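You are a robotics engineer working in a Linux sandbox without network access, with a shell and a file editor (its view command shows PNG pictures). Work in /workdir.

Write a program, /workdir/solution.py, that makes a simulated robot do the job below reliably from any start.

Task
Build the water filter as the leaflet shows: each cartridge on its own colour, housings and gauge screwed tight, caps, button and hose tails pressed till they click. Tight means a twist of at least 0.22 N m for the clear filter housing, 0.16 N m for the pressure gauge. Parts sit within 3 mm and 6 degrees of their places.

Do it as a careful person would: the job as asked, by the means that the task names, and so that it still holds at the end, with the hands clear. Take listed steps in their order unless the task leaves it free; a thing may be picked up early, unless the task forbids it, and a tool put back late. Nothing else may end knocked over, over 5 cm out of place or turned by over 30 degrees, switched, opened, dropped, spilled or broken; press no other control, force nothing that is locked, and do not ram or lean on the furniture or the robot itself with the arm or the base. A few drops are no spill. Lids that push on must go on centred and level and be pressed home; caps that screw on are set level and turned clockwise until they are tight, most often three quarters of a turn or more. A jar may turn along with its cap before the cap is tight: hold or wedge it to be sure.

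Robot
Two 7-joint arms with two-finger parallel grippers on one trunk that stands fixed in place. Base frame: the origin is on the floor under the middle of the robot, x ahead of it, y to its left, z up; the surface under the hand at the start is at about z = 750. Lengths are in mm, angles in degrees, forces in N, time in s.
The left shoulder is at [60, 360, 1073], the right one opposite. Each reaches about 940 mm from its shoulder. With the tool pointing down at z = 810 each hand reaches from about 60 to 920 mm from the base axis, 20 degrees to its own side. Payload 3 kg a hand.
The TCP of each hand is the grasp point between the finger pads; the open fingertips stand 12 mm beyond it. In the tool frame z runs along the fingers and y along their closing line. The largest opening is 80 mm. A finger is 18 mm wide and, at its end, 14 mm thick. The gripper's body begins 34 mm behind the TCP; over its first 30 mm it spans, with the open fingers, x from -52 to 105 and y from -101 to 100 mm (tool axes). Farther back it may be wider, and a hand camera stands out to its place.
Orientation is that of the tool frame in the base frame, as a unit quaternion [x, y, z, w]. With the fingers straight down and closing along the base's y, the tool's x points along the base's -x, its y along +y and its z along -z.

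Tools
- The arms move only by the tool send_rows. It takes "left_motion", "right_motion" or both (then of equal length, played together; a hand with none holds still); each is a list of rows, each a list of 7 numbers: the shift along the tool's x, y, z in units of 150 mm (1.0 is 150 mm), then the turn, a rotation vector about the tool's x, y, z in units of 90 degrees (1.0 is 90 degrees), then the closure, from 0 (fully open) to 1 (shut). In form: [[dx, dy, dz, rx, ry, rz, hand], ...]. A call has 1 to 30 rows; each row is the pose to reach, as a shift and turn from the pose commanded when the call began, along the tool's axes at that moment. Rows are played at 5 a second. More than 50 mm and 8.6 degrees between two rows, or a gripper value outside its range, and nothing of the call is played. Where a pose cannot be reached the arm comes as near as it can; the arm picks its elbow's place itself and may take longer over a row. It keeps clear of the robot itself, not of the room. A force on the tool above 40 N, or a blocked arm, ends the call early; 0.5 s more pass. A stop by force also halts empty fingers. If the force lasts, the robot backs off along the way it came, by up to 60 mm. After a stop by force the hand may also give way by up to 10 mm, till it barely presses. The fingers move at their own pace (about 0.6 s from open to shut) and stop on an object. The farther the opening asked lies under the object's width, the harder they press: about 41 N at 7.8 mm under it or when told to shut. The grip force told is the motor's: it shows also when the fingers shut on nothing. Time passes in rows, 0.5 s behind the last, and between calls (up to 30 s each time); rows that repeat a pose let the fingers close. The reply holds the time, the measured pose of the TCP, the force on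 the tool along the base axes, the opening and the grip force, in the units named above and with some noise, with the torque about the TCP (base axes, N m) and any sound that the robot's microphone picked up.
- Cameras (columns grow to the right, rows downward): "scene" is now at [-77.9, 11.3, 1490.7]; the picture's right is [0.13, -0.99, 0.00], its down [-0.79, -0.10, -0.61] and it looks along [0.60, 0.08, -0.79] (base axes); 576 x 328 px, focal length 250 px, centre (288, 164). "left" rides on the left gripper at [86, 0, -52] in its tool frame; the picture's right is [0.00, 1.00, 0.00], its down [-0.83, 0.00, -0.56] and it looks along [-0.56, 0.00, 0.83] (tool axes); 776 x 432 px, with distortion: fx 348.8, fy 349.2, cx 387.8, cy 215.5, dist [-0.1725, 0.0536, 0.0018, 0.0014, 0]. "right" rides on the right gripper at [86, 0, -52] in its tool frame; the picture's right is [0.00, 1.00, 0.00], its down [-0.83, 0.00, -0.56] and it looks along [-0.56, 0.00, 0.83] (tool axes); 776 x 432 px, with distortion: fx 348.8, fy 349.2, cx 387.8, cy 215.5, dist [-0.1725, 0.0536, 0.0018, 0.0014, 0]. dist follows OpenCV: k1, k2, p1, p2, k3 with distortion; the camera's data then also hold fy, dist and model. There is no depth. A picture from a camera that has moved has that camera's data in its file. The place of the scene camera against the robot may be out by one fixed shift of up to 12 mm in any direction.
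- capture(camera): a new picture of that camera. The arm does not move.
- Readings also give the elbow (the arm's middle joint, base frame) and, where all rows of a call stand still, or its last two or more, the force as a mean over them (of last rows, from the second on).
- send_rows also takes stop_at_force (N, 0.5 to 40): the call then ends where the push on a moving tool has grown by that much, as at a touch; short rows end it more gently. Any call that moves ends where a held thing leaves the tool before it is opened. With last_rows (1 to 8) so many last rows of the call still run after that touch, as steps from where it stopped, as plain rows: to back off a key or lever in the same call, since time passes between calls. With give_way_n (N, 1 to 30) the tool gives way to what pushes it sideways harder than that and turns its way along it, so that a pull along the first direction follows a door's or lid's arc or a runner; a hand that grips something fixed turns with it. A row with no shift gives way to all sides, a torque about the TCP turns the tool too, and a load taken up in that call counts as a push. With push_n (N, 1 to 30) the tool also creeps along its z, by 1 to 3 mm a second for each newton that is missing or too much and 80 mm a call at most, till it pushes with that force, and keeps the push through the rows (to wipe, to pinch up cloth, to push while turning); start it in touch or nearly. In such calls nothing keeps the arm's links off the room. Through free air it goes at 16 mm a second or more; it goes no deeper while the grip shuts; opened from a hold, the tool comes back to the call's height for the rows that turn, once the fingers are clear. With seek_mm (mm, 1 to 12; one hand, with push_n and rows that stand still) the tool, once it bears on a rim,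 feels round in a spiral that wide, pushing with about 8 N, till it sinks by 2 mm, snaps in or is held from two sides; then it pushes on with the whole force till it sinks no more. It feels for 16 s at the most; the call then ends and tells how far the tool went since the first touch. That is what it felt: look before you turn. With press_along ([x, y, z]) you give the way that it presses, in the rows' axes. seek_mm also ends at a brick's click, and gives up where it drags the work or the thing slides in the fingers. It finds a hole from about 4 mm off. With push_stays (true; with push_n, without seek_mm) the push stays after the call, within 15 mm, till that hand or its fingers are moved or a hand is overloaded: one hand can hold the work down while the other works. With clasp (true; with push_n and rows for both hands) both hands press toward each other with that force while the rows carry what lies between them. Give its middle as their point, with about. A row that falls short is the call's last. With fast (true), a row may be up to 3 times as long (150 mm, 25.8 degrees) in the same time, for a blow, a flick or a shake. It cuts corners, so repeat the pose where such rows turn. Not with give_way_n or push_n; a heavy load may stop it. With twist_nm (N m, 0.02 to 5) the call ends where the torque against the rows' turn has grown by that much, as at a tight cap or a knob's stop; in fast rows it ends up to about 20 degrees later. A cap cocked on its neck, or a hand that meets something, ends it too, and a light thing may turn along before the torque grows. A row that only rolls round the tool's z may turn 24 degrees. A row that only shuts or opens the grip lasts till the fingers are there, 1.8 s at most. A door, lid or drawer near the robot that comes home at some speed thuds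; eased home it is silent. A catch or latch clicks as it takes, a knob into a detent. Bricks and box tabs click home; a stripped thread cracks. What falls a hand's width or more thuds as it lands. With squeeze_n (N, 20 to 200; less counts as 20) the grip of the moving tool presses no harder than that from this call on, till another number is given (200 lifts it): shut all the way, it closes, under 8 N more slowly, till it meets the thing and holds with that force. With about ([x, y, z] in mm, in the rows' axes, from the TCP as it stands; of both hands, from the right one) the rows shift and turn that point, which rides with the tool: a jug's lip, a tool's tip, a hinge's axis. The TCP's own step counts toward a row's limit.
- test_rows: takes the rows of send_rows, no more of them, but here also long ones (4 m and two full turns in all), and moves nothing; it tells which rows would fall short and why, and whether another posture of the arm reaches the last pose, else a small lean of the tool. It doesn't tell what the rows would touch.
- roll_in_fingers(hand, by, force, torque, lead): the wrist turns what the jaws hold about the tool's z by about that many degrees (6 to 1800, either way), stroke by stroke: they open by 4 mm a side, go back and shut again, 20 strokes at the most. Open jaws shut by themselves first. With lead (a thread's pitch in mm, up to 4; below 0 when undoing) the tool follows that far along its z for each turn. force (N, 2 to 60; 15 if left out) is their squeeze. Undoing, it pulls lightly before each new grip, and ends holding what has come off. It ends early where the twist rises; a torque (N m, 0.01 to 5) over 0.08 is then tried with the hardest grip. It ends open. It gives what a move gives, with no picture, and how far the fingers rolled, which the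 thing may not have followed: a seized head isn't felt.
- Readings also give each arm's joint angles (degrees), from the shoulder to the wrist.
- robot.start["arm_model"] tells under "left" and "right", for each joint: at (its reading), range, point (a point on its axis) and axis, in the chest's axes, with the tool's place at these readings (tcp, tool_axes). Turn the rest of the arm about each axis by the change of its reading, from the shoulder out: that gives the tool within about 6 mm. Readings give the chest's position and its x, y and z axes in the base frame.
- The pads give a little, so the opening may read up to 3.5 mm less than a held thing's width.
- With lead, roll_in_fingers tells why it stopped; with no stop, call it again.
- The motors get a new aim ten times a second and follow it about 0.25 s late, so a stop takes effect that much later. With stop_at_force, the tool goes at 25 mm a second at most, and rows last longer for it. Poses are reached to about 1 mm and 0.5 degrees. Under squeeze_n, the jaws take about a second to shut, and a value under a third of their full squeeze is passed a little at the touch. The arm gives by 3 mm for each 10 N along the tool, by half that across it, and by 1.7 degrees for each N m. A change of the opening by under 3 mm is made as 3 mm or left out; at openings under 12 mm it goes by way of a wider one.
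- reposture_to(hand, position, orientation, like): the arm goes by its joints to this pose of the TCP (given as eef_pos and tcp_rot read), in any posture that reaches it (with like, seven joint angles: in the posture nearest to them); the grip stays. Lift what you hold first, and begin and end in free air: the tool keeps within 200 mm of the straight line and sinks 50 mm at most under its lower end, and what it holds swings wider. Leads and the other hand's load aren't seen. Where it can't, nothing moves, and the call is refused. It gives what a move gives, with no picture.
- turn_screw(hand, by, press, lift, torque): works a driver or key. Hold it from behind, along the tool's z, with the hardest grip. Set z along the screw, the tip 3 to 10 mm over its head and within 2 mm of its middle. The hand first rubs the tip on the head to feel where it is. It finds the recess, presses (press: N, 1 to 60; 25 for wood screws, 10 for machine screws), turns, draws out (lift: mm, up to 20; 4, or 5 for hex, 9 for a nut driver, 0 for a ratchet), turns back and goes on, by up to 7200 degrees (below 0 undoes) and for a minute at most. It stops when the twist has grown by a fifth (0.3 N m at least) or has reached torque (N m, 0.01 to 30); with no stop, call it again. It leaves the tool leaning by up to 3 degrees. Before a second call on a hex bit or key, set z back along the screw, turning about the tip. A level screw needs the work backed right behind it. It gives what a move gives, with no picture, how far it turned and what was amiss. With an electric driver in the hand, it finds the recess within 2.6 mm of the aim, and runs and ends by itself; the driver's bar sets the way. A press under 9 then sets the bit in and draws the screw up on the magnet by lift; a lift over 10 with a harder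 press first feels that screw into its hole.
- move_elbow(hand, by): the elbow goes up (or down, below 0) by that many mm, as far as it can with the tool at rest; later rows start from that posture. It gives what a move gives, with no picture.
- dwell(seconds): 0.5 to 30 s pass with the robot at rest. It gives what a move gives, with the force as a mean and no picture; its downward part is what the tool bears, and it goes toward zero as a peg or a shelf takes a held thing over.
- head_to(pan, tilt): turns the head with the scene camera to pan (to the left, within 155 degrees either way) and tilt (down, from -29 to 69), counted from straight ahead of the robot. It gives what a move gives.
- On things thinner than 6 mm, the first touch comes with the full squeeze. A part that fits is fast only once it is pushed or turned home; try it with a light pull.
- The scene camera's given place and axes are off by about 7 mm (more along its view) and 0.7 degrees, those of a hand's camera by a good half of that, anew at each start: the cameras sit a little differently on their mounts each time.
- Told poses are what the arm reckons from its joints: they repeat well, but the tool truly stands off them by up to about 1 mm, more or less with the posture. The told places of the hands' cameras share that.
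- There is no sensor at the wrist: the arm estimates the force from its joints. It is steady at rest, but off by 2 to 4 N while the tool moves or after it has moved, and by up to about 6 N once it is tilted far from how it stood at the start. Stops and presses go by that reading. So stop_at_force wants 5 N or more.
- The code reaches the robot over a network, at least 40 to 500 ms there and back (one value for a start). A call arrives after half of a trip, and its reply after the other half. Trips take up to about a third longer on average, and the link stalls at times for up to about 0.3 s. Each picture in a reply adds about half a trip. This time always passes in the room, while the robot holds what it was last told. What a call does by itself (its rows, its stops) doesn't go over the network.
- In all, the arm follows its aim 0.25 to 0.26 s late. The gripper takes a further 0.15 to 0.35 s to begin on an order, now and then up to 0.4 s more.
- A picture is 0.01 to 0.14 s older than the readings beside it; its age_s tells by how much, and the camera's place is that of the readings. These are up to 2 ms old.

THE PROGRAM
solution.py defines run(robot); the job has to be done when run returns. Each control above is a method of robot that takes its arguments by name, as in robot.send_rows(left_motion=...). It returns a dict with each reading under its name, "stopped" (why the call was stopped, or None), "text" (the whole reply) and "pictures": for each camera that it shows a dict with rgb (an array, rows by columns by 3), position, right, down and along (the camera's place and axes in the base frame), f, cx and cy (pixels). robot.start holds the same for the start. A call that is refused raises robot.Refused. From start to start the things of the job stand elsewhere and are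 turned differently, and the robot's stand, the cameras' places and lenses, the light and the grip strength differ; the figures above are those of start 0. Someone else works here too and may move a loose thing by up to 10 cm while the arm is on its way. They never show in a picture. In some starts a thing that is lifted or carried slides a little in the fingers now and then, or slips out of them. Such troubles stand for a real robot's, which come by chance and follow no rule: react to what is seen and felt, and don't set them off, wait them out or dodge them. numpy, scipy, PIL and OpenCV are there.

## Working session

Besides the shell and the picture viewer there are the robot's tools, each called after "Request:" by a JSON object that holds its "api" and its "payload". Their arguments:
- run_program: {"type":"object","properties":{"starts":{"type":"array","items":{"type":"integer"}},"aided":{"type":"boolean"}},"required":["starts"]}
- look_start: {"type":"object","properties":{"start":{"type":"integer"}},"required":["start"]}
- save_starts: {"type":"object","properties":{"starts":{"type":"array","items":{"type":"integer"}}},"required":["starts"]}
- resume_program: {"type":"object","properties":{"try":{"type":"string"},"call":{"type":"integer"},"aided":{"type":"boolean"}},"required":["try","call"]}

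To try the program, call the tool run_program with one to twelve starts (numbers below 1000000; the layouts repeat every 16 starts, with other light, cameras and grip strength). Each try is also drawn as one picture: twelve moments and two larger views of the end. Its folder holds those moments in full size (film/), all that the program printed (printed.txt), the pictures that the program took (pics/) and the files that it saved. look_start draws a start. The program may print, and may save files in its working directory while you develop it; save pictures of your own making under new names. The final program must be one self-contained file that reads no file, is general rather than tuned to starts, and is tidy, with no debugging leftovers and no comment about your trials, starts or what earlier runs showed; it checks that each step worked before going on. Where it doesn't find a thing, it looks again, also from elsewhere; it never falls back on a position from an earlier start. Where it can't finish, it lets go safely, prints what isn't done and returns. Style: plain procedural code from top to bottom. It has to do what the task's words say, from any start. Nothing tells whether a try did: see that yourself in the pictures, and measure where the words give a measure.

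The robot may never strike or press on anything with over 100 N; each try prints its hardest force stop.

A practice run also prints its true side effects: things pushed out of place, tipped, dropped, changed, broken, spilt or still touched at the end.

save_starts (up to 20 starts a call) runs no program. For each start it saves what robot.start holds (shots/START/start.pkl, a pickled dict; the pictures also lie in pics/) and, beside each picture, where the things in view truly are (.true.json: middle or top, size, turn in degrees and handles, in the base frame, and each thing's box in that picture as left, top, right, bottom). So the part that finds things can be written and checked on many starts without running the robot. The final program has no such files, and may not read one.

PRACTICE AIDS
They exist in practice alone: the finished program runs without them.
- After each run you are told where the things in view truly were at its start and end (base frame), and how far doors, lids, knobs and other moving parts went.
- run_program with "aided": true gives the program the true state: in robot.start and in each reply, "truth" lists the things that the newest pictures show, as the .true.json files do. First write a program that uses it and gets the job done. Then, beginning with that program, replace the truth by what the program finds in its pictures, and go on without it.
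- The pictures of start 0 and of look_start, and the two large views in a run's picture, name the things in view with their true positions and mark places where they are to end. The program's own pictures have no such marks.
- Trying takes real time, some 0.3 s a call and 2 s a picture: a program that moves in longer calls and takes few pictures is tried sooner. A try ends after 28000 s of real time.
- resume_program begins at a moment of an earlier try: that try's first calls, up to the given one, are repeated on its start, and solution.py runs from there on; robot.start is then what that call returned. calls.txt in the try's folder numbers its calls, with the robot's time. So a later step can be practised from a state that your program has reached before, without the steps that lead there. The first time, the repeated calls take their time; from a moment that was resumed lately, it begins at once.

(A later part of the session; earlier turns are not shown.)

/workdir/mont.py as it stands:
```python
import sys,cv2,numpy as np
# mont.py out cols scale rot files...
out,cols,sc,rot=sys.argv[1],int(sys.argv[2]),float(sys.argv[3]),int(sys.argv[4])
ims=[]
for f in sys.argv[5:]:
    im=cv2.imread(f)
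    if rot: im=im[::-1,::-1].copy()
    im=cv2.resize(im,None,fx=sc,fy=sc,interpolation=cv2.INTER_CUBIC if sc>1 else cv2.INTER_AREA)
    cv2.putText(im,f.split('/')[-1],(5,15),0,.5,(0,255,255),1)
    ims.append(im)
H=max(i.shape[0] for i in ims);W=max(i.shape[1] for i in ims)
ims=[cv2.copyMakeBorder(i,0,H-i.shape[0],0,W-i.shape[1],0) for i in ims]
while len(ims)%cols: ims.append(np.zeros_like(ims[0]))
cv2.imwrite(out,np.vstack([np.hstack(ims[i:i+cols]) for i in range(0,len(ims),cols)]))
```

View /workdir/v/a.png

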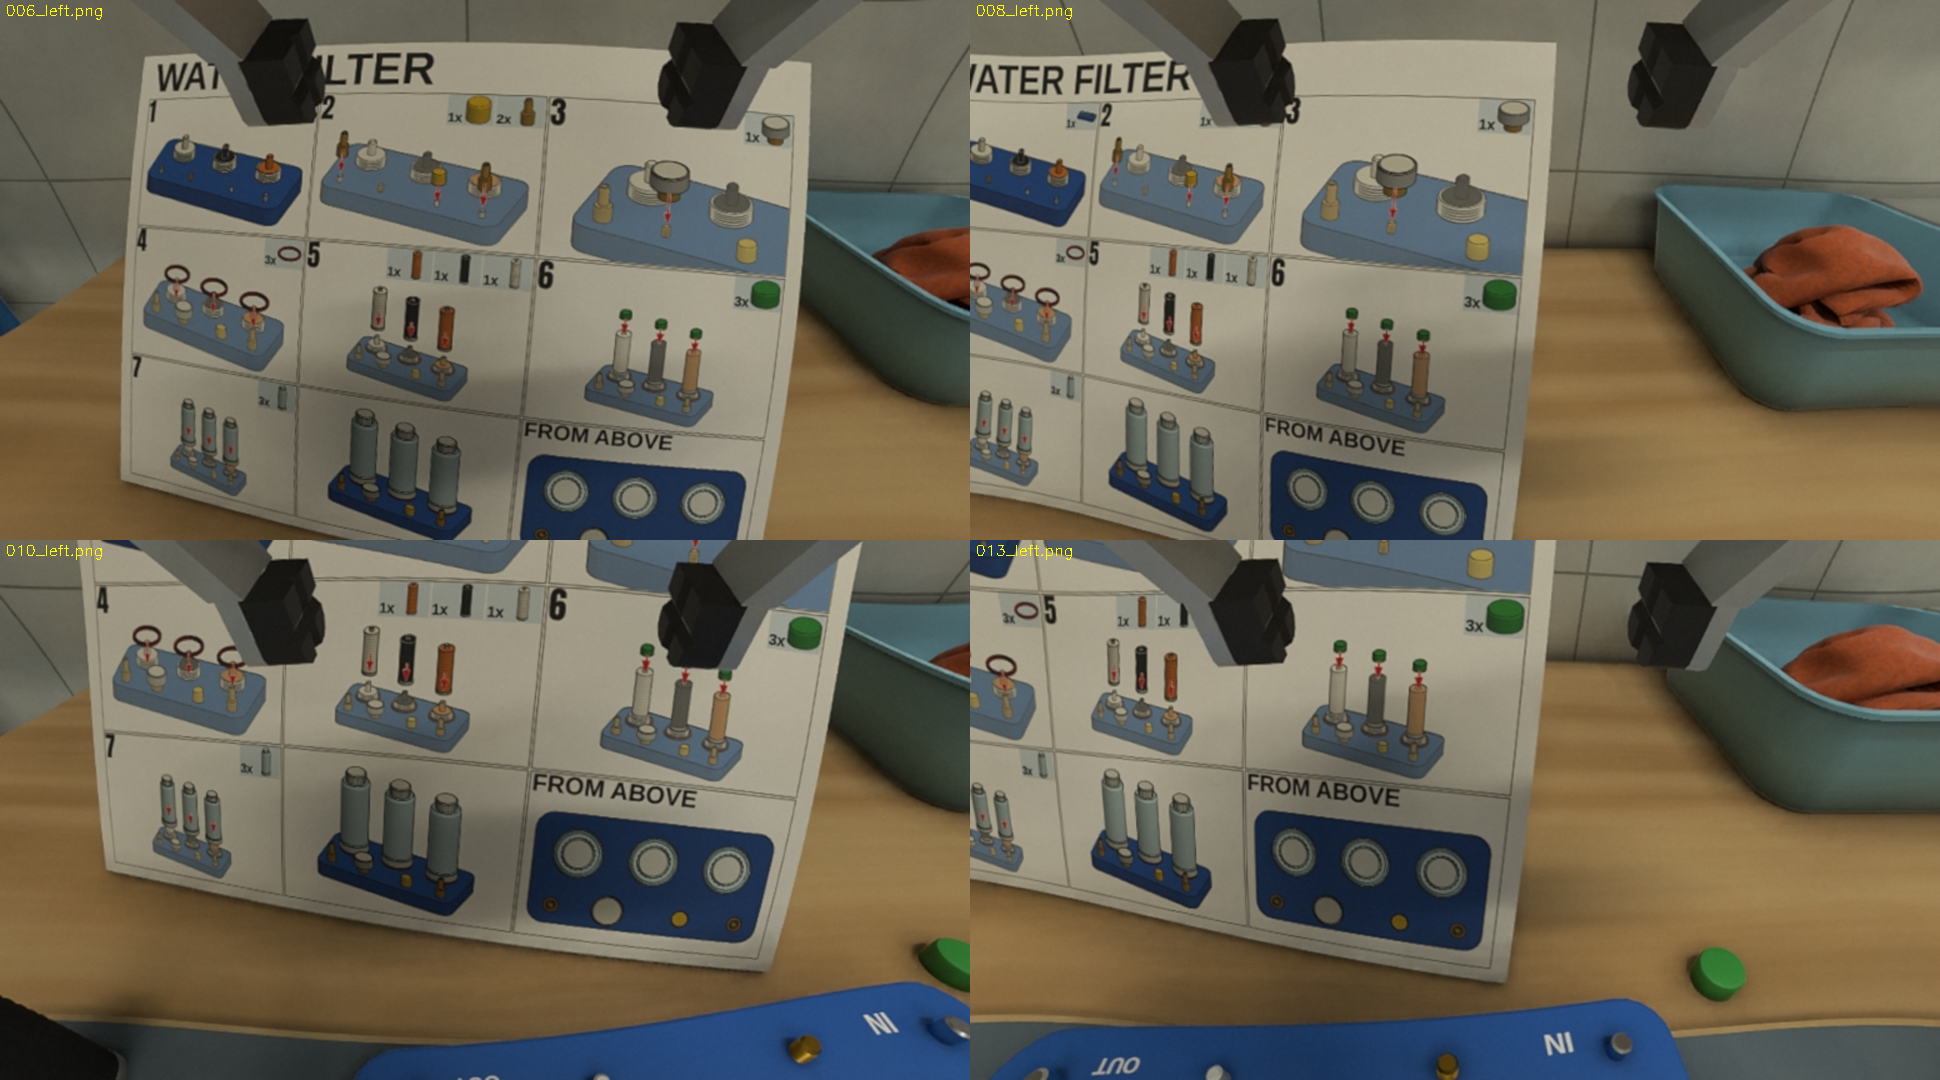

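View /workdir/v/b.png

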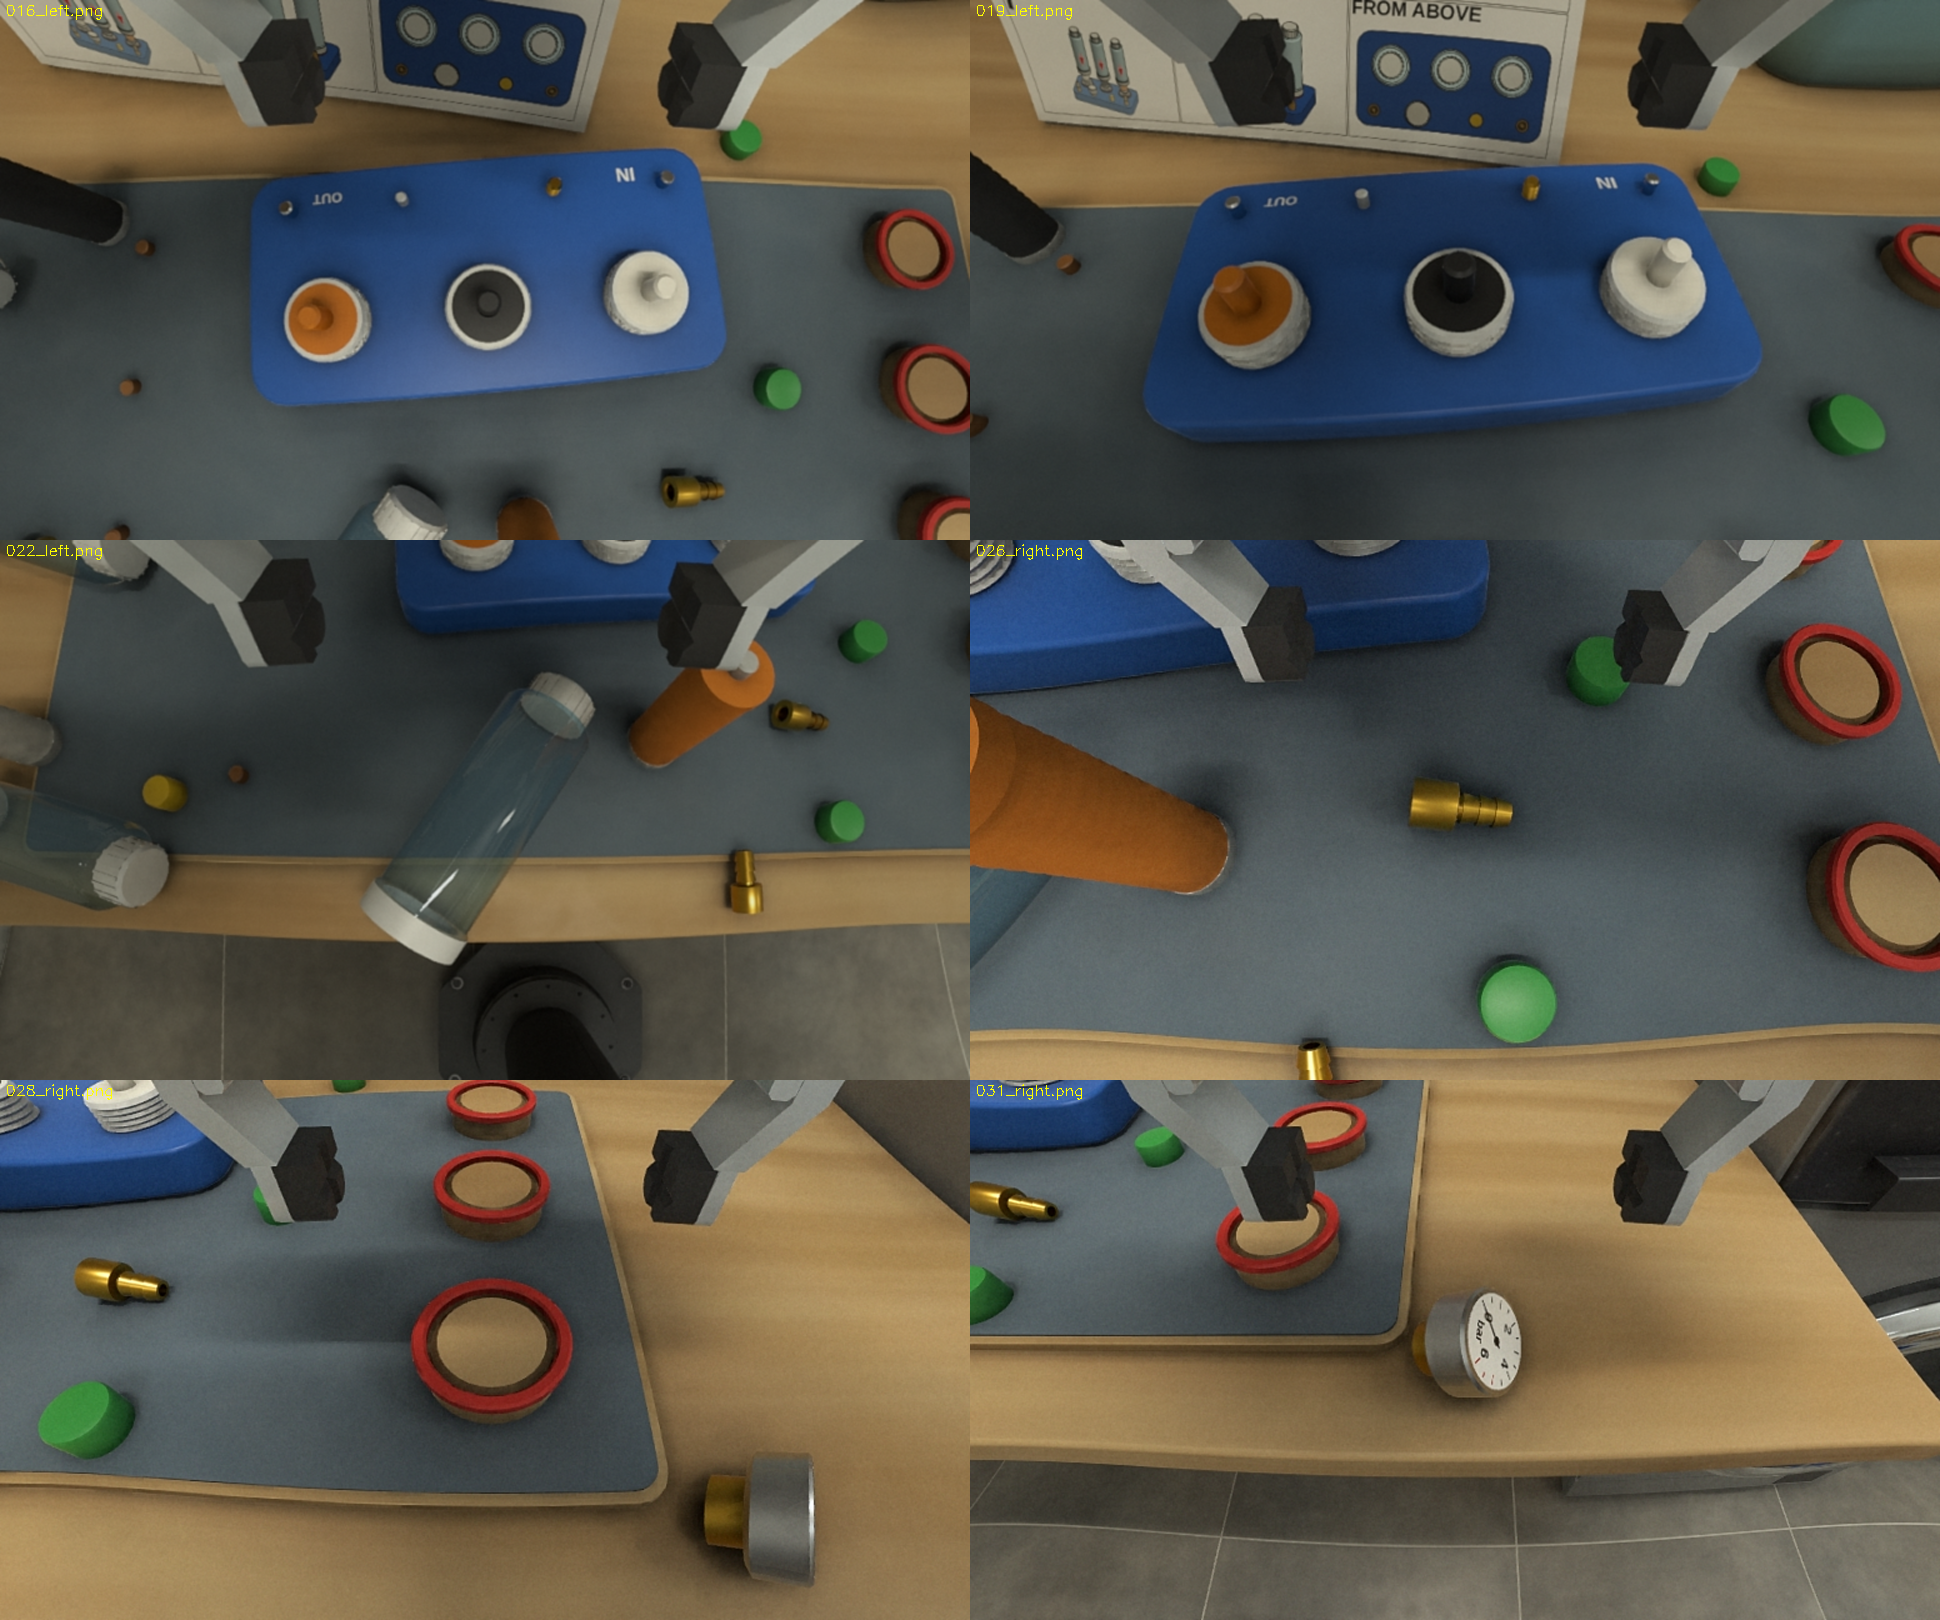

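```bash
cd /workdir
cat > dev0.py <<'E'
import numpy as np, time, os, sys, pickle
from scipy.spatial.transform import Rotation as Rot
S={'n':0,'log':[]}
def pose(h):
    r=S['r']; return np.array(r[h+'_eef_pos'],float), Rot.from_quat(r[h+'_tcp_rot']).as_matrix()
def call(name,**k):
    t=time.time()
    r=getattr(S['robot'],name)(**k)
    if 'left_eef_pos' in r: S['r']=r
    extra=[l for l in r['text'].split('\n') if not l.startswith(('left_','right_','clock','chest','head','taken','right joints','left joints'))]
    print(name,'%.1fs'%(time.time()-t),'clock',r.get('clock'),r['stopped'],extra or '')
    return r
def cap(h,tag=''):
    r=call('capture',camera=h)
    S['log'].append(dict(cam=h,tag=tag,pic=r['pictures'][h],r={k:v for k,v in S['r'].items() if k not in('pictures','text')},truth=r.get('truth')))
    return r
def save(): pickle.dump(S['log'],open('log.pkl','wb'))
def rep(h):
    r=S['r'];print('   ',h,r[h+'_eef_pos'],'q',r[h+'_joint angles'],'F',r[h+'_force'],'T',r[h+'_ft_torque'],'open',r[h+'_opening'],r[h+'_grasp_force'])
G={'left':0,'right':0}
def move(h,p,R,g=None,step=40,hold=0,**k):
    if g is not None: G[h]=g
    p0,R0=pose(h)
    d=R0.T@(np.array(p)-p0); w=Rot.from_matrix(R0.T@R).as_rotvec(degrees=True)
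    n=int(max(np.linalg.norm(d)/step,np.linalg.norm(w)/8))+1
    rows=[list(d*i/n/150)+list(w*i/n/90)+[G[h]] for i in range(1,n+1)]
    rows+=rows[-1:]*hold
    r=call('send_rows',**{h+'_motion':rows},**k)
    p1,R1=pose(h)
    print('  err',np.round(p1-p,1),np.round(Rot.from_matrix(R1@R.T).as_rotvec(degrees=True),2)); rep(h)
    return r
def grip(h,mm,**k):
    G[h]=float(np.clip(1-mm/80,0,1))
    r=call('send_rows',**{h+'_motion':[[0]*6+[G[h]]]},**k); rep(h); return r
D=np.diag([-1.,1,-1])
def rz(a): return Rot.from_euler('z',a,degrees=True).as_matrix()
def ry(a): return Rot.from_euler('y',a,degrees=True).as_matrix()
def rx(a): return Rot.from_euler('x',a,degrees=True).as_matrix()
CAM=np.array([86,0,-52.]); AL=np.array([-.56,0,.83])
def look(h,t,R,d,tag=''):
    move(h,np.array(t)-R@(CAM+AL*d),R,hold=1)
    return cap(h,tag)
def init(robot):
    S['robot']=robot; S['r']=robot.start
E
cat > solution.py <<'E'
import sys; sys.path.insert(0,'/workdir')
from dev0 import *
def run(robot):
    init(robot)
    print(time.time())
    move('right',[450,-300,1100],D)
    move('left',[450,300,1100],D)
    # right camera looks along +y at the left hand
    Rr=rz(90)@ry(-40)@D
    move('right',[450,-130,1020],Rr)
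    for a in (0,45,90,-90):
        move('left',[450,130,1000],rz(a)@D,hold=1); cap('right')
    move('left',[450,70,1010],rz(-90)@D,hold=1); cap('right')
    grip('left',20); cap('right'); cap('left')
    move('left',[450,150,1000],rz(0)@D,hold=1); cap('right')
    grip('left',0); cap('left')
    move('left',[450,150,1000],rz(90)@ry(60)@D,hold=1); cap('right')
    cap('scene')
    save()
    print(time.time())
E
```

```text
(no output)
```

Request:
{"api": "run_program", "payload": {"starts": [16,17,18]}}

```text
start 16: the program ran to its end; ended at 30 s after 23 calls; force stops 0; side effects: none; picture: runs/004_start16/film.png
truly, at the start (base frame, mm): blue filter base middle [564.0, 43.0, 790.0], turned 95.0 degrees; red sealing ring middle [398.0, -250.0, 772.0], turned -90.0 degrees; white sediment cartridge middle [423.0, 427.0, 810.0], turned 132.0 degrees; red sealing ring middle [490.0, -250.0, 772.0], turned -90.0 degrees; black carbon cartridge middle [601.0, 307.0, 810.0], turned -173.0 degrees; red sealing ring middle [582.0, -250.0, 772.0], turned -90.0 degrees; orange resin cartridge middle [418.0, 19.0, 810.0], turned 58.0 degrees; brass hose tail middle [434.0, -84.0, 766.0], turned -46.0 degrees; brass hose tail middle [333.0, -34.0, 761.0], turned -178.0 degrees; yellow air vent button middle [386.0, 319.0, 766.0], turned 132.0 degrees; pressure gauge middle [337.0, -332.0, 766.0], turned 172.0 degrees; green end cap middle [493.0, -142.0, 764.0], turned -58.0 degrees; green end cap middle [367.0, -102.0, 764.0], turned 37.0 degrees; green end cap middle [663.0, -138.0, 757.0], turned 153.0 degrees; clear filter housing middle [354.0, 384.0, 784.0], turned -15.0 degrees; clear filter housing middle [374.0, 119.0, 784.0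], turned -124.0 degrees
truly, at the end (base frame, mm): blue filter base middle [564.0, 43.0, 790.0], turned 95.0 degrees; red sealing ring middle [398.0, -250.0, 772.0], turned -90.0 degrees; white sediment cartridge middle [423.0, 427.0, 810.0], turned 132.0 degrees; red sealing ring middle [490.0, -250.0, 772.0], turned -90.0 degrees; black carbon cartridge middle [601.0, 307.0, 810.0], turned -173.0 degrees; red sealing ring middle [582.0, -250.0, 772.0], turned -90.0 degrees; orange resin cartridge middle [418.0, 19.0, 810.0], turned 58.0 degrees; brass hose tail middle [434.0, -84.0, 766.0], turned -46.0 degrees; brass hose tail middle [333.0, -34.0, 761.0], turned -178.0 degrees; yellow air vent button middle [386.0, 319.0, 766.0], turned 132.0 degrees; pressure gauge middle [337.0, -332.0, 766.0], turned 172.0 degrees; green end cap middle [493.0, -142.0, 764.0], turned -58.0 degrees; green end cap middle [367.0, -102.0, 764.0], turned 37.0 degrees; green end cap middle [663.0, -138.0, 757.0], turned 153.0 degrees; clear filter housing middle [354.0, 384.0, 784.0], turned -15.0 degrees; clear filter housing middle [374.0, 119.0, 784.0], turned -124.0 degrees
 79.9 0.1
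send_rows 1.3s clock 9.3 None 
  err [-0.4 -0.7  0.2] [0.   0.   0.11]
    left [449.6, 129.3, 1000.2] q [13.7, -11.2, 16.8, 142.1, 4.3, 48.8, 27.5] F [0.2, 0.8, -0.1] T [-0.1, 0.11, -0.07] open 79.9 0.0
capture 1.7s clock None None 
send_rows 1.0s clock 11.5 None 
  err [-0.4  0.2  0.2] [ 0.04 -0.11 -0.44]
    left [449.6, 130.2, 1000.2] q [9.2, -11.7, 21.2, 142.2, 5.5, 48.8, 71.1] F [1.4, 0.2, 0.5] T [-0.01, 0.21, -0.09] open 79.9 0.1
capture 1.4s clock None None 
send_rows 0.9s clock 13.7 None 
  err [ 0.2  0.5 -0.1] [0.08 0.08 0.16]
    left [450.2, 130.5, 999.9] q [4.5, -11.8, 25.8, 141.9, 6.7, 49.1, 115.5] F [0.4, -0.8, 0.7] T [0.0, 0.02, -0.04] open 79.9 0.0
capture 1.5s clock None None 
send_rows 1.6s clock 16.9 None ['left hand out of reach, approached as far as the arm can: row 7 (row 7: joint 2, 7 at its end (1 is at the shoulder); short by 1.0 mm and 4.0 degrees)']
  err [-0.5  0.8  0.8] [-1.0000e-01  1.0000e-01 -1.2864e+02]
    left [449.5, 130.8, 1000.8] q [-67.8, -98.6, 68.4, 134.6, 80.7, 111.5, 118.7] F [1.8, 0.0, -1.0] T [0.0, 0.2, -0.07] open 79.9 0.1
capture 1.4s clock None None 
send_rows 0.9s clock 18.6 None ['left hand out of reach, approached as far as the arm can: row 1 (row 1: joint 2, 7 at its end (1 is at the shoulder); short by 5.0 mm and 7.0 degrees)']
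  err [ 0.2 62.2 -8.9] [-1.0000e-01  1.0000e-01 -1.2864e+02]
    left [450.2, 132.2, 1001.1] q [-68.0, -98.5, 68.4, 134.5, 80.7, 111.4, 118.6] F [0.4, -0.7, -0.6] T [0.08, 0.05, -0.01] open 79.9 0.0
capture 1.5s clock None None 
send_rows 0.7s clock 20.2 None 
    left [450.2, 132.1, 1000.1] q [-67.9, -98.5, 68.5, 134.6, 80.7, 111.3, 118.6] F [0.7, 0.4, -0.5] T [0.02, 0.11, 0.02] open 19.5 0.1
capture 1.8s clock None None 
capture 2.9s clock None None 
send_rows 2.1s clock 24.9 None 
  err [ 0.6 -0.4  0.1] [-0.46  0.23  0.23]
    left [450.6, 149.6, 1000.1] q [-57.8, -66.9, 74.1, 138.0, 63.4, 83.2, -17.3] F [-0.4, -1.1, 0.4] T [0.07, -0.09, -0.06] open 19.5 0.0
capture 2.3s clock None None 
send_rows 0.6s clock 26.3 None 
    left [450.6, 149.6, 1000.1] q [-57.8, -66.9, 74.1, 138.0, 63.4, 83.2, -17.2] F [-0.5, -1.0, 0.4] T [0.07, -0.08, -0.07] open 0.0 24.9
capture 2.0s clock None None 
send_rows 1.6s clock 29.8 None 
  err [-0.2  0.1  0.2] [ 0.2  -0.15 -0.1 ]
    left [449.8, 150.1, 1000.2] q [-69.5, -43.7, 73.1, 150.4, 96.6, 99.3, 44.2] F [1.7, -2.4, 0.3] T [0.25, 0.24, 0.17] open 0.0 24.9
capture 1.9s clock None None 
capture 1.2s clock None None 
1798364061.1477668

start 17: the program ran to its end; ended at 32 s after 23 calls; force stops 0; side effects: none; picture: runs/004_start17/film.png
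truly, at the start (base frame, mm): blue filter base middle [698.0, 3.0, 789.0], turned 87.0 degrees; red sealing ring middle [486.0, -343.0, 772.0], turned -91.0 degrees; white sediment cartridge middle [571.0, 193.0, 810.0], turned -9.0 degrees; red sealing ring middle [578.0, -345.0, 772.0], turned -91.0 degrees; black carbon cartridge middle [701.0, 192.0, 810.0], turned 42.0 degrees; red sealing ring middle [670.0, -347.0, 772.0], turned -91.0 degrees; orange resin cartridge middle [449.0, 211.0, 810.0], turned 144.0 degrees; brass hose tail middle [580.0, 72.0, 766.0], turned 59.0 degrees; brass hose tail middle [503.0, 10.0, 766.0], turned 149.0 degrees; yellow air vent button middle [519.0, -194.0, 766.0], turned -16.0 degrees; pressure gauge middle [506.0, -74.0, 772.0], turned 164.0 degrees; green end cap middle [436.0, 78.0, 763.0], turned 64.0 degrees; green end cap middle [587.0, -209.0, 764.0], turned 21.0 degrees; green end cap middle [692.0, -191.0, 764.0], turned -113.0 degrees; clear filter housing middle [469.0, 345.0, 783.0], turned -10.0 degrees; clear filter housing middle [583.0, 326.0, 784.0], turned 104.0 degrees
truly, at the end (base frame, mm): blue filter base middle [698.0, 3.0, 789.0], turned 87.0 degrees; red sealing ring middle [486.0, -343.0, 772.0], turned -91.0 degrees; white sediment cartridge middle [571.0, 193.0, 810.0], turned -9.0 degrees; red sealing ring middle [578.0, -345.0, 772.0], turned -91.0 degrees; black carbon cartridge middle [701.0, 192.0, 810.0], turned 42.0 degrees; red sealing ring middle [670.0, -347.0, 772.0], turned -91.0 degrees; orange resin cartridge middle [449.0, 211.0, 810.0], turned 144.0 degrees; brass hose tail middle [580.0, 72.0, 766.0], turned 59.0 degrees; brass hose tail middle [503.0, 10.0, 766.0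], turned 149.0 degrees; yellow air vent button middle [519.0, -194.0, 766.0], turned -16.0 degrees; pressure gauge middle [506.0, -74.0, 772.0], turned 164.0 degrees; green end cap middle [436.0, 78.0, 763.0], turned 64.0 degrees; green end cap middle [587.0, -209.0, 764.0], turned 21.0 degrees; green end cap middle [692.0, -191.0, 764.0], turned -113.0 degrees; clear filter housing middle [469.0, 345.0, 783.0], turned -10.0 degrees; clear filter housing middle [583.0, 326.0, 784.0], turned 104.0 degrees
01, -0.2] open 80.1 0.0
send_rows 1.4s clock 8.0 None 
  err [0.  0.3 0.1] [0.   0.   0.11]
    left [450.0, 130.3, 1000.1] q [14.2, -11.2, 16.2, 142.1, 4.1, 48.8, 27.5] F [-1.5, 1.2, 0.7] T [-0.15, 0.05, -0.11] open 80.1 0.1
capture 1.7s clock None None 
send_rows 1.1s clock 10.7 None 
  err [0.1 0.5 0.1] [ 0.04 -0.11 -0.33]
    left [450.1, 130.5, 1000.1] q [9.8, -11.5, 20.6, 142.1, 5.3, 48.9, 71.3] F [-0.6, 0.2, 1.5] T [0.08, 0.09, -0.25] open 80.1 0.1
capture 1.5s clock None None 
send_rows 1.0s clock 13.2 None 
  err [-0.4 -0.7 -0.2] [0.24 0.08 0.08]
    left [449.6, 129.3, 999.8] q [5.2, -11.8, 25.3, 141.9, 6.5, 49.1, 115.8] F [-0.7, 1.1, 0.0] T [-0.07, 0.06, -0.15] open 80.1 0.0
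capture 1.5s clock None None 
send_rows 1.5s clock 16.3 None ['left hand out of reach, approached as far as the arm can: row 7 (row 7: joint 2, 7 at its end (1 is at the shoulder); short by 1.0 mm and 4.0 degrees)']
  err [0.4 0.4 0. ] [-3.0000e-01  1.0000e-01 -1.2901e+02]
    left [450.4, 130.4, 1000.0] q [-68.1, -98.8, 68.5, 134.4, 81.0, 111.7, 118.5] F [-1.6, 0.4, 0.7] T [-0.22, -0.21, -0.01] open 80.1 0.1
capture 1.5s clock None None 
send_rows 0.7s clock 17.7 None ['left hand out of reach, approached as far as the arm can: row 1 (row 1: joint 2, 7 at its end (1 is at the shoulder); short by 5.0 mm and 7.0 degrees)']
  err [ 0.4 61.4 -9.3] [  -0.2    -0.   -128.54]
    left [450.4, 131.4, 1000.7] q [-68.1, -98.7, 68.4, 134.5, 80.9, 111.6, 118.8] F [-1.7, -0.2, 0.5] T [-0.23, -0.25, -0.3] open 80.1 0.0
capture 1.4s clock None None 
send_rows 0.8s clock 19.7 None 
    left [450.4, 131.4, 1000.7] q [-68.1, -98.7, 68.4, 134.5, 80.9, 111.6, 118.8] F [-1.7, -0.2, 0.5] T [-0.23, -0.25, -0.3] open 20.2 0.1
capture 1.5s clock None None 
capture 1.5s clock None None 
send_rows 2.0s clock 25.1 None 
  err [ 0.   0.3 -0.4] [-0.23  0.46  0.11]
    left [450.0, 150.3, 999.6] q [-57.9, -66.9, 74.1, 138.0, 63.1, 83.3, -17.4] F [-1.2, -0.7, 0.4] T [0.0, -0.24, -0.02] open 20.2 0.0
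capture 1.7s clock None None 
send_rows 0.8s clock 26.9 None 
    left [450.1, 150.2, 999.6] q [-57.9, -66.9, 74.1, 138.0, 63.2, 83.3, -17.3] F [-1.1, -0.8, 0.4] T [0.01, -0.24, -0.02] open 0.0 24.5
capture 1.4s clock None None 
send_rows 1.6s clock 30.9 None 
  err [0.3 0.1 0. ] [-0.27 -0.34 -0.27]
    left [450.3, 150.1, 1000.0] q [-70.1, -44.0, 73.5, 150.3, 96.9, 100.0, 43.8] F [-0.9, 0.4, 3.2] T [0.18, -0.08, 0.14] open 0.0 24.7
capture 1.7s clock None None 
capture 0.8s clock None None 
1798364057.1640294

start 18: the program ran to its end; ended at 36 s after 23 calls; force stops 0; side effects: none; picture: runs/004_start18/film.png
truly, at the start (base frame, mm): blue filter base middle [525.0, 12.0, 790.0], turned -91.0 degrees; red sealing ring middle [390.0, -296.0, 772.0], turned -91.0 degrees; white sediment cartridge middle [539.0, 351.0, 810.0], turned -83.0 degrees; red sealing ring middle [482.0, -297.0, 772.0], turned -91.0 degrees; black carbon cartridge middle [653.0, 174.0, 803.0], turned 50.0 degrees; red sealing ring middle [574.0, -298.0, 772.0], turned -91.0 degrees; orange resin cartridge middle [540.0, 202.0, 810.0], turned 25.0 degrees; brass hose tail middle [358.0, 280.0, 766.0], turned 53.0 degrees; brass hose tail middle [417.0, -134.0, 766.0], turned 47.0 degrees; pressure gauge middle [414.0, -57.0, 772.0], turned -146.0 degrees; green end cap middle [336.0, -21.0, 763.0], turned 94.0 degrees; green end cap middle [443.0, -177.0, 764.0], turned 54.0 degrees; green end cap middle [660.0, -205.0, 757.0], turned -16.0 degrees; clear filter housing middle [362.0, 72.0, 784.0], turned 55.0 degrees; clear filter housing middle [455.0, 357.0, 784.0], turned -17.0 degrees; clear filter housing middle [580.0, 422.0, 782.0], turned 143.0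 degrees
truly, at the end (base frame, mm): blue filter base middle [525.0, 12.0, 790.0], turned -91.0 degrees; red sealing ring middle [390.0, -296.0, 772.0], turned -91.0 degrees; white sediment cartridge middle [539.0, 351.0, 810.0], turned -83.0 degrees; red sealing ring middle [482.0, -297.0, 772.0], turned -91.0 degrees; black carbon cartridge middle [653.0, 174.0, 803.0], turned 50.0 degrees; red sealing ring middle [574.0, -298.0, 772.0], turned -91.0 degrees; orange resin cartridge middle [540.0, 202.0, 810.0], turned 25.0 degrees; brass hose tail middle [358.0, 280.0, 766.0], turned 53.0 degrees; brass hose tail middle [417.0, -134.0, 766.0], turned 47.0 degrees; yellow air vent button middle [431.0, 170.0, 766.0], turned 169.0 degrees; pressure gauge middle [414.0, -57.0, 772.0], turned -146.0 degrees; green end cap middle [336.0, -21.0, 763.0], turned 94.0 degrees; green end cap middle [443.0, -177.0, 764.0], turned 54.0 degrees; green end cap middle [660.0, -205.0, 757.0], turned -16.0 degrees; clear filter housing middle [362.0, 72.0, 784.0], turned 55.0 degrees; clear filter housing middle [455.0, 357.0, 784.0], turned -17.0 degrees
, 0.15, 0.01] open 80.0 0.0
send_rows 1.5s clock 10.7 None 
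  err [-0.3 -0.3 -0.2] [0.11 0.   0.  ]
    left [449.7, 129.7, 999.8] q [8.5, -11.6, 22.0, 142.1, 5.7, 48.9, 26.4] F [1.6, 0.7, -0.1] T [-0.12, 0.19, -0.16] open 80.0 0.0
capture 2.0s clock None None 
send_rows 1.1s clock 13.4 None 
  err [0.1 0.  0. ] [ 0.11  0.04 -0.33]
    left [450.1, 130.0, 1000.0] q [4.0, -12.0, 26.3, 142.0, 7.0, 49.1, 69.9] F [1.0, 0.1, 0.2] T [0.21, 0.02, -0.23] open 80.0 0.1
capture 1.5s clock None None 
send_rows 1.1s clock 16.1 None 
  err [0.2 0.2 0.2] [-0.32  0.    0.16]
    left [450.2, 130.2, 1000.2] q [-0.7, -12.7, 30.9, 142.2, 9.0, 48.9, 113.8] F [1.9, 0.8, -0.4] T [0.05, 0.3, -0.21] open 80.0 0.1
capture 1.5s clock None None 
send_rows 1.5s clock 19.2 None ['left hand out of reach, approached as far as the arm can: row 7 (row 7: joint 2, 7 at its end (1 is at the shoulder); short by 1.0 mm and 4.0 degrees)']
  err [ 0.3  1.  -0.4] [ 1.0000e-01 -1.0000e-01 -1.2864e+02]
    left [450.3, 131.0, 999.6] q [-67.7, -98.7, 68.6, 134.7, 81.0, 111.1, 118.9] F [1.7, -0.6, -1.5] T [0.17, 0.15, -0.02] open 80.0 0.1
capture 1.7s clock None None 
send_rows 0.7s clock 20.8 None ['left hand out of reach, approached as far as the arm can: row 1 (row 1: joint 2, 7 at its end (1 is at the shoulder); short by 4.0 mm and 7.0 degrees)']
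  err [ 0.  61.8 -9.9] [   0.2    -0.2  -128.64]
    left [450.0, 131.8, 1000.1] q [-67.7, -98.6, 68.6, 134.8, 80.9, 111.0, 118.7] F [0.8, -0.7, -1.4] T [0.17, 0.05, -0.06] open 80.0 0.1
capture 1.5s clock None None 
send_rows 0.8s clock 22.8 None 
    left [449.9, 131.7, 1000.6] q [-67.7, -98.5, 68.5, 134.8, 80.8, 111.0, 118.7] F [1.9, 0.3, -1.1] T [-0.04, 0.16, 0.01] open 19.9 0.0
capture 1.6s clock None None 
capture 1.6s clock None None 
send_rows 2.1s clock 28.4 None 
  err [ 0.   0.2 -0.1] [-0.46  0.34  0.  ]
    left [450.0, 150.2, 999.9] q [-57.9, -66.7, 74.1, 138.0, 63.2, 83.3, -17.5] F [1.4, 1.1, -1.0] T [-0.07, 0.21, -0.06] open 19.9 0.1
capture 1.8s clock None None 
send_rows 0.7s clock 30.3 None 
    left [450.0, 150.0, 999.9] q [-57.8, -66.7, 74.1, 138.1, 63.2, 83.3, -17.4] F [1.2, 1.4, -0.5] T [-0.09, 0.2, -0.04] open 0.0 27.9
capture 1.5s clock None None 
send_rows 1.7s clock 34.6 None 
  err [0.  0.2 0.1] [ 0.31 -0.04 -0.07]
    left [450.0, 150.2, 1000.1] q [-69.7, -44.1, 73.3, 150.3, 96.7, 99.5, 44.3] F [0.6, 0.2, 0.9] T [-0.03, 0.26, -0.11] open 0.0 28.1
capture 1.7s clock None None 
capture 1.0s clock None None 
1798364059.2952738
```

```bash
cd /workdir; ls runs; for d in runs/*start1[678]; do head -1 $d/printed.txt; tail -1 $d/printed.txt; done; d=$(ls -d runs/*start16); cat $d/printed.txt | cut -c1-220; python3 mont.py v/a.png 2 1.25 1 $(ls $d/pics/0*[lr]*t.png | tail -10)
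```

```text
002_start1
003_start0
004_start16
004_start17
004_start18
1798364026.8963678
1798364061.1477668
1798364026.894404
1798364057.1640294
1798364026.9204216
1798364059.2952738
1798364026.8963678
send_rows 1.1s clock 2.4 None 
  err [0.6 0.5 0.1] [-0.11  0.    0.23]
    right [450.6, -299.5, 1100.1] q [8.8, -28.2, 0.1, 142.5, 0.0, 65.6, 8.6] F [-0.8, -1.6, -0.5] T [0.17, -0.1, 0.0] open 79.9 0.1
send_rows 0.8s clock 3.6 None 
  err [ 0.1 -0.1 -0.6] [-0.11 -0.11  0.11]
    left [450.1, 299.9, 1099.4] q [6.3, -28.5, 2.1, 142.9, 1.3, 65.4, 7.8] F [0.7, -1.4, -0.6] T [0.24, 0.01, -0.03] open 79.9 0.1
send_rows 1.8s clock 7.6 None 
  err [ 0.3 -1.   0.2] [-0.05 -0.09 -0.46]
    right [450.3, -131.0, 1020.2] q [57.8, -20.4, -35.4, 151.0, 43.6, 37.2, -100.6] F [1.5, 1.4, -0.2] T [0.06, 0.05, -0.07] open 79.9 0.1
send_rows 1.3s clock 9.3 None 
  err [-0.4 -0.7  0.2] [0.   0.   0.11]
    left [449.6, 129.3, 1000.2] q [13.7, -11.2, 16.8, 142.1, 4.3, 48.8, 27.5] F [0.2, 0.8, -0.1] T [-0.1, 0.11, -0.07] open 79.9 0.0
capture 1.7s clock None None 
send_rows 1.0s clock 11.5 None 
  err [-0.4  0.2  0.2] [ 0.04 -0.11 -0.44]
    left [449.6, 130.2, 1000.2] q [9.2, -11.7, 21.2, 142.2, 5.5, 48.8, 71.1] F [1.4, 0.2, 0.5] T [-0.01, 0.21, -0.09] open 79.9 0.1
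capture 1.4s clock None None 
send_rows 0.9s clock 13.7 None 
  err [ 0.2  0.5 -0.1] [0.08 0.08 0.16]
    left [450.2, 130.5, 999.9] q [4.5, -11.8, 25.8, 141.9, 6.7, 49.1, 115.5] F [0.4, -0.8, 0.7] T [0.0, 0.02, -0.04] open 79.9 0.0
capture 1.5s clock None None 
send_rows 1.6s clock 16.9 None ['left hand out of reach, approached as far as the arm can: row 7 (row 7: joint 2, 7 at its end (1 is at the shoulder); short by 1.0 mm and 4.0 degrees)']
  err [-0.5  0.8  0.8] [-1.0000e-01  1.0000e-01 -1.2864e+02]
    left [449.5, 130.8, 1000.8] q [-67.8, -98.6, 68.4, 134.6, 80.7, 111.5, 118.7] F [1.8, 0.0, -1.0] T [0.0, 0.2, -0.07] open 79.9 0.1
capture 1.4s clock None None 
send_rows 0.9s clock 18.6 None ['left hand out of reach, approached as far as the arm can: row 1 (row 1: joint 2, 7 at its end (1 is at the shoulder); short by 5.0 mm and 7.0 degrees)']
  err [ 0.2 62.2 -8.9] [-1.0000e-01  1.0000e-01 -1.2864e+02]
    left [450.2, 132.2, 1001.1] q [-68.0, -98.5, 68.4, 134.5, 80.7, 111.4, 118.6] F [0.4, -0.7, -0.6] T [0.08, 0.05, -0.01] open 79.9 0.0
capture 1.5s clock None None 
send_rows 0.7s clock 20.2 None 
    left [450.2, 132.1, 1000.1] q [-67.9, -98.5, 68.5, 134.6, 80.7, 111.3, 118.6] F [0.7, 0.4, -0.5] T [0.02, 0.11, 0.02] open 19.5 0.1
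capture 1.8s clock None None 
capture 2.9s clock None None 
send_rows 2.1s clock 24.9 None 
  err [ 0.6 -0.4  0.1] [-0.46  0.23  0.23]
    left [450.6, 149.6, 1000.1] q [-57.8, -66.9, 74.1, 138.0, 63.4, 83.2, -17.3] F [-0.4, -1.1, 0.4] T [0.07, -0.09, -0.06] open 19.5 0.0
capture 2.3s clock None None 
send_rows 0.6s clock 26.3 None 
    left [450.6, 149.6, 1000.1] q [-57.8, -66.9, 74.1, 138.0, 63.4, 83.2, -17.2] F [-0.5, -1.0, 0.4] T [0.07, -0.08, -0.07] open 0.0 24.9
capture 2.0s clock None None 
send_rows 1.6s clock 29.8 None 
  err [-0.2  0.1  0.2] [ 0.2  -0.15 -0.1 ]
    left [449.8, 150.1, 1000.2] q [-69.5, -43.7, 73.1, 150.4, 96.6, 99.3, 44.2] F [1.7, -2.4, 0.3] T [0.25, 0.24, 0.17] open 0.0 24.9
capture 1.9s clock None None 
capture 1.2s clock None None 
1798364061.1477668
```

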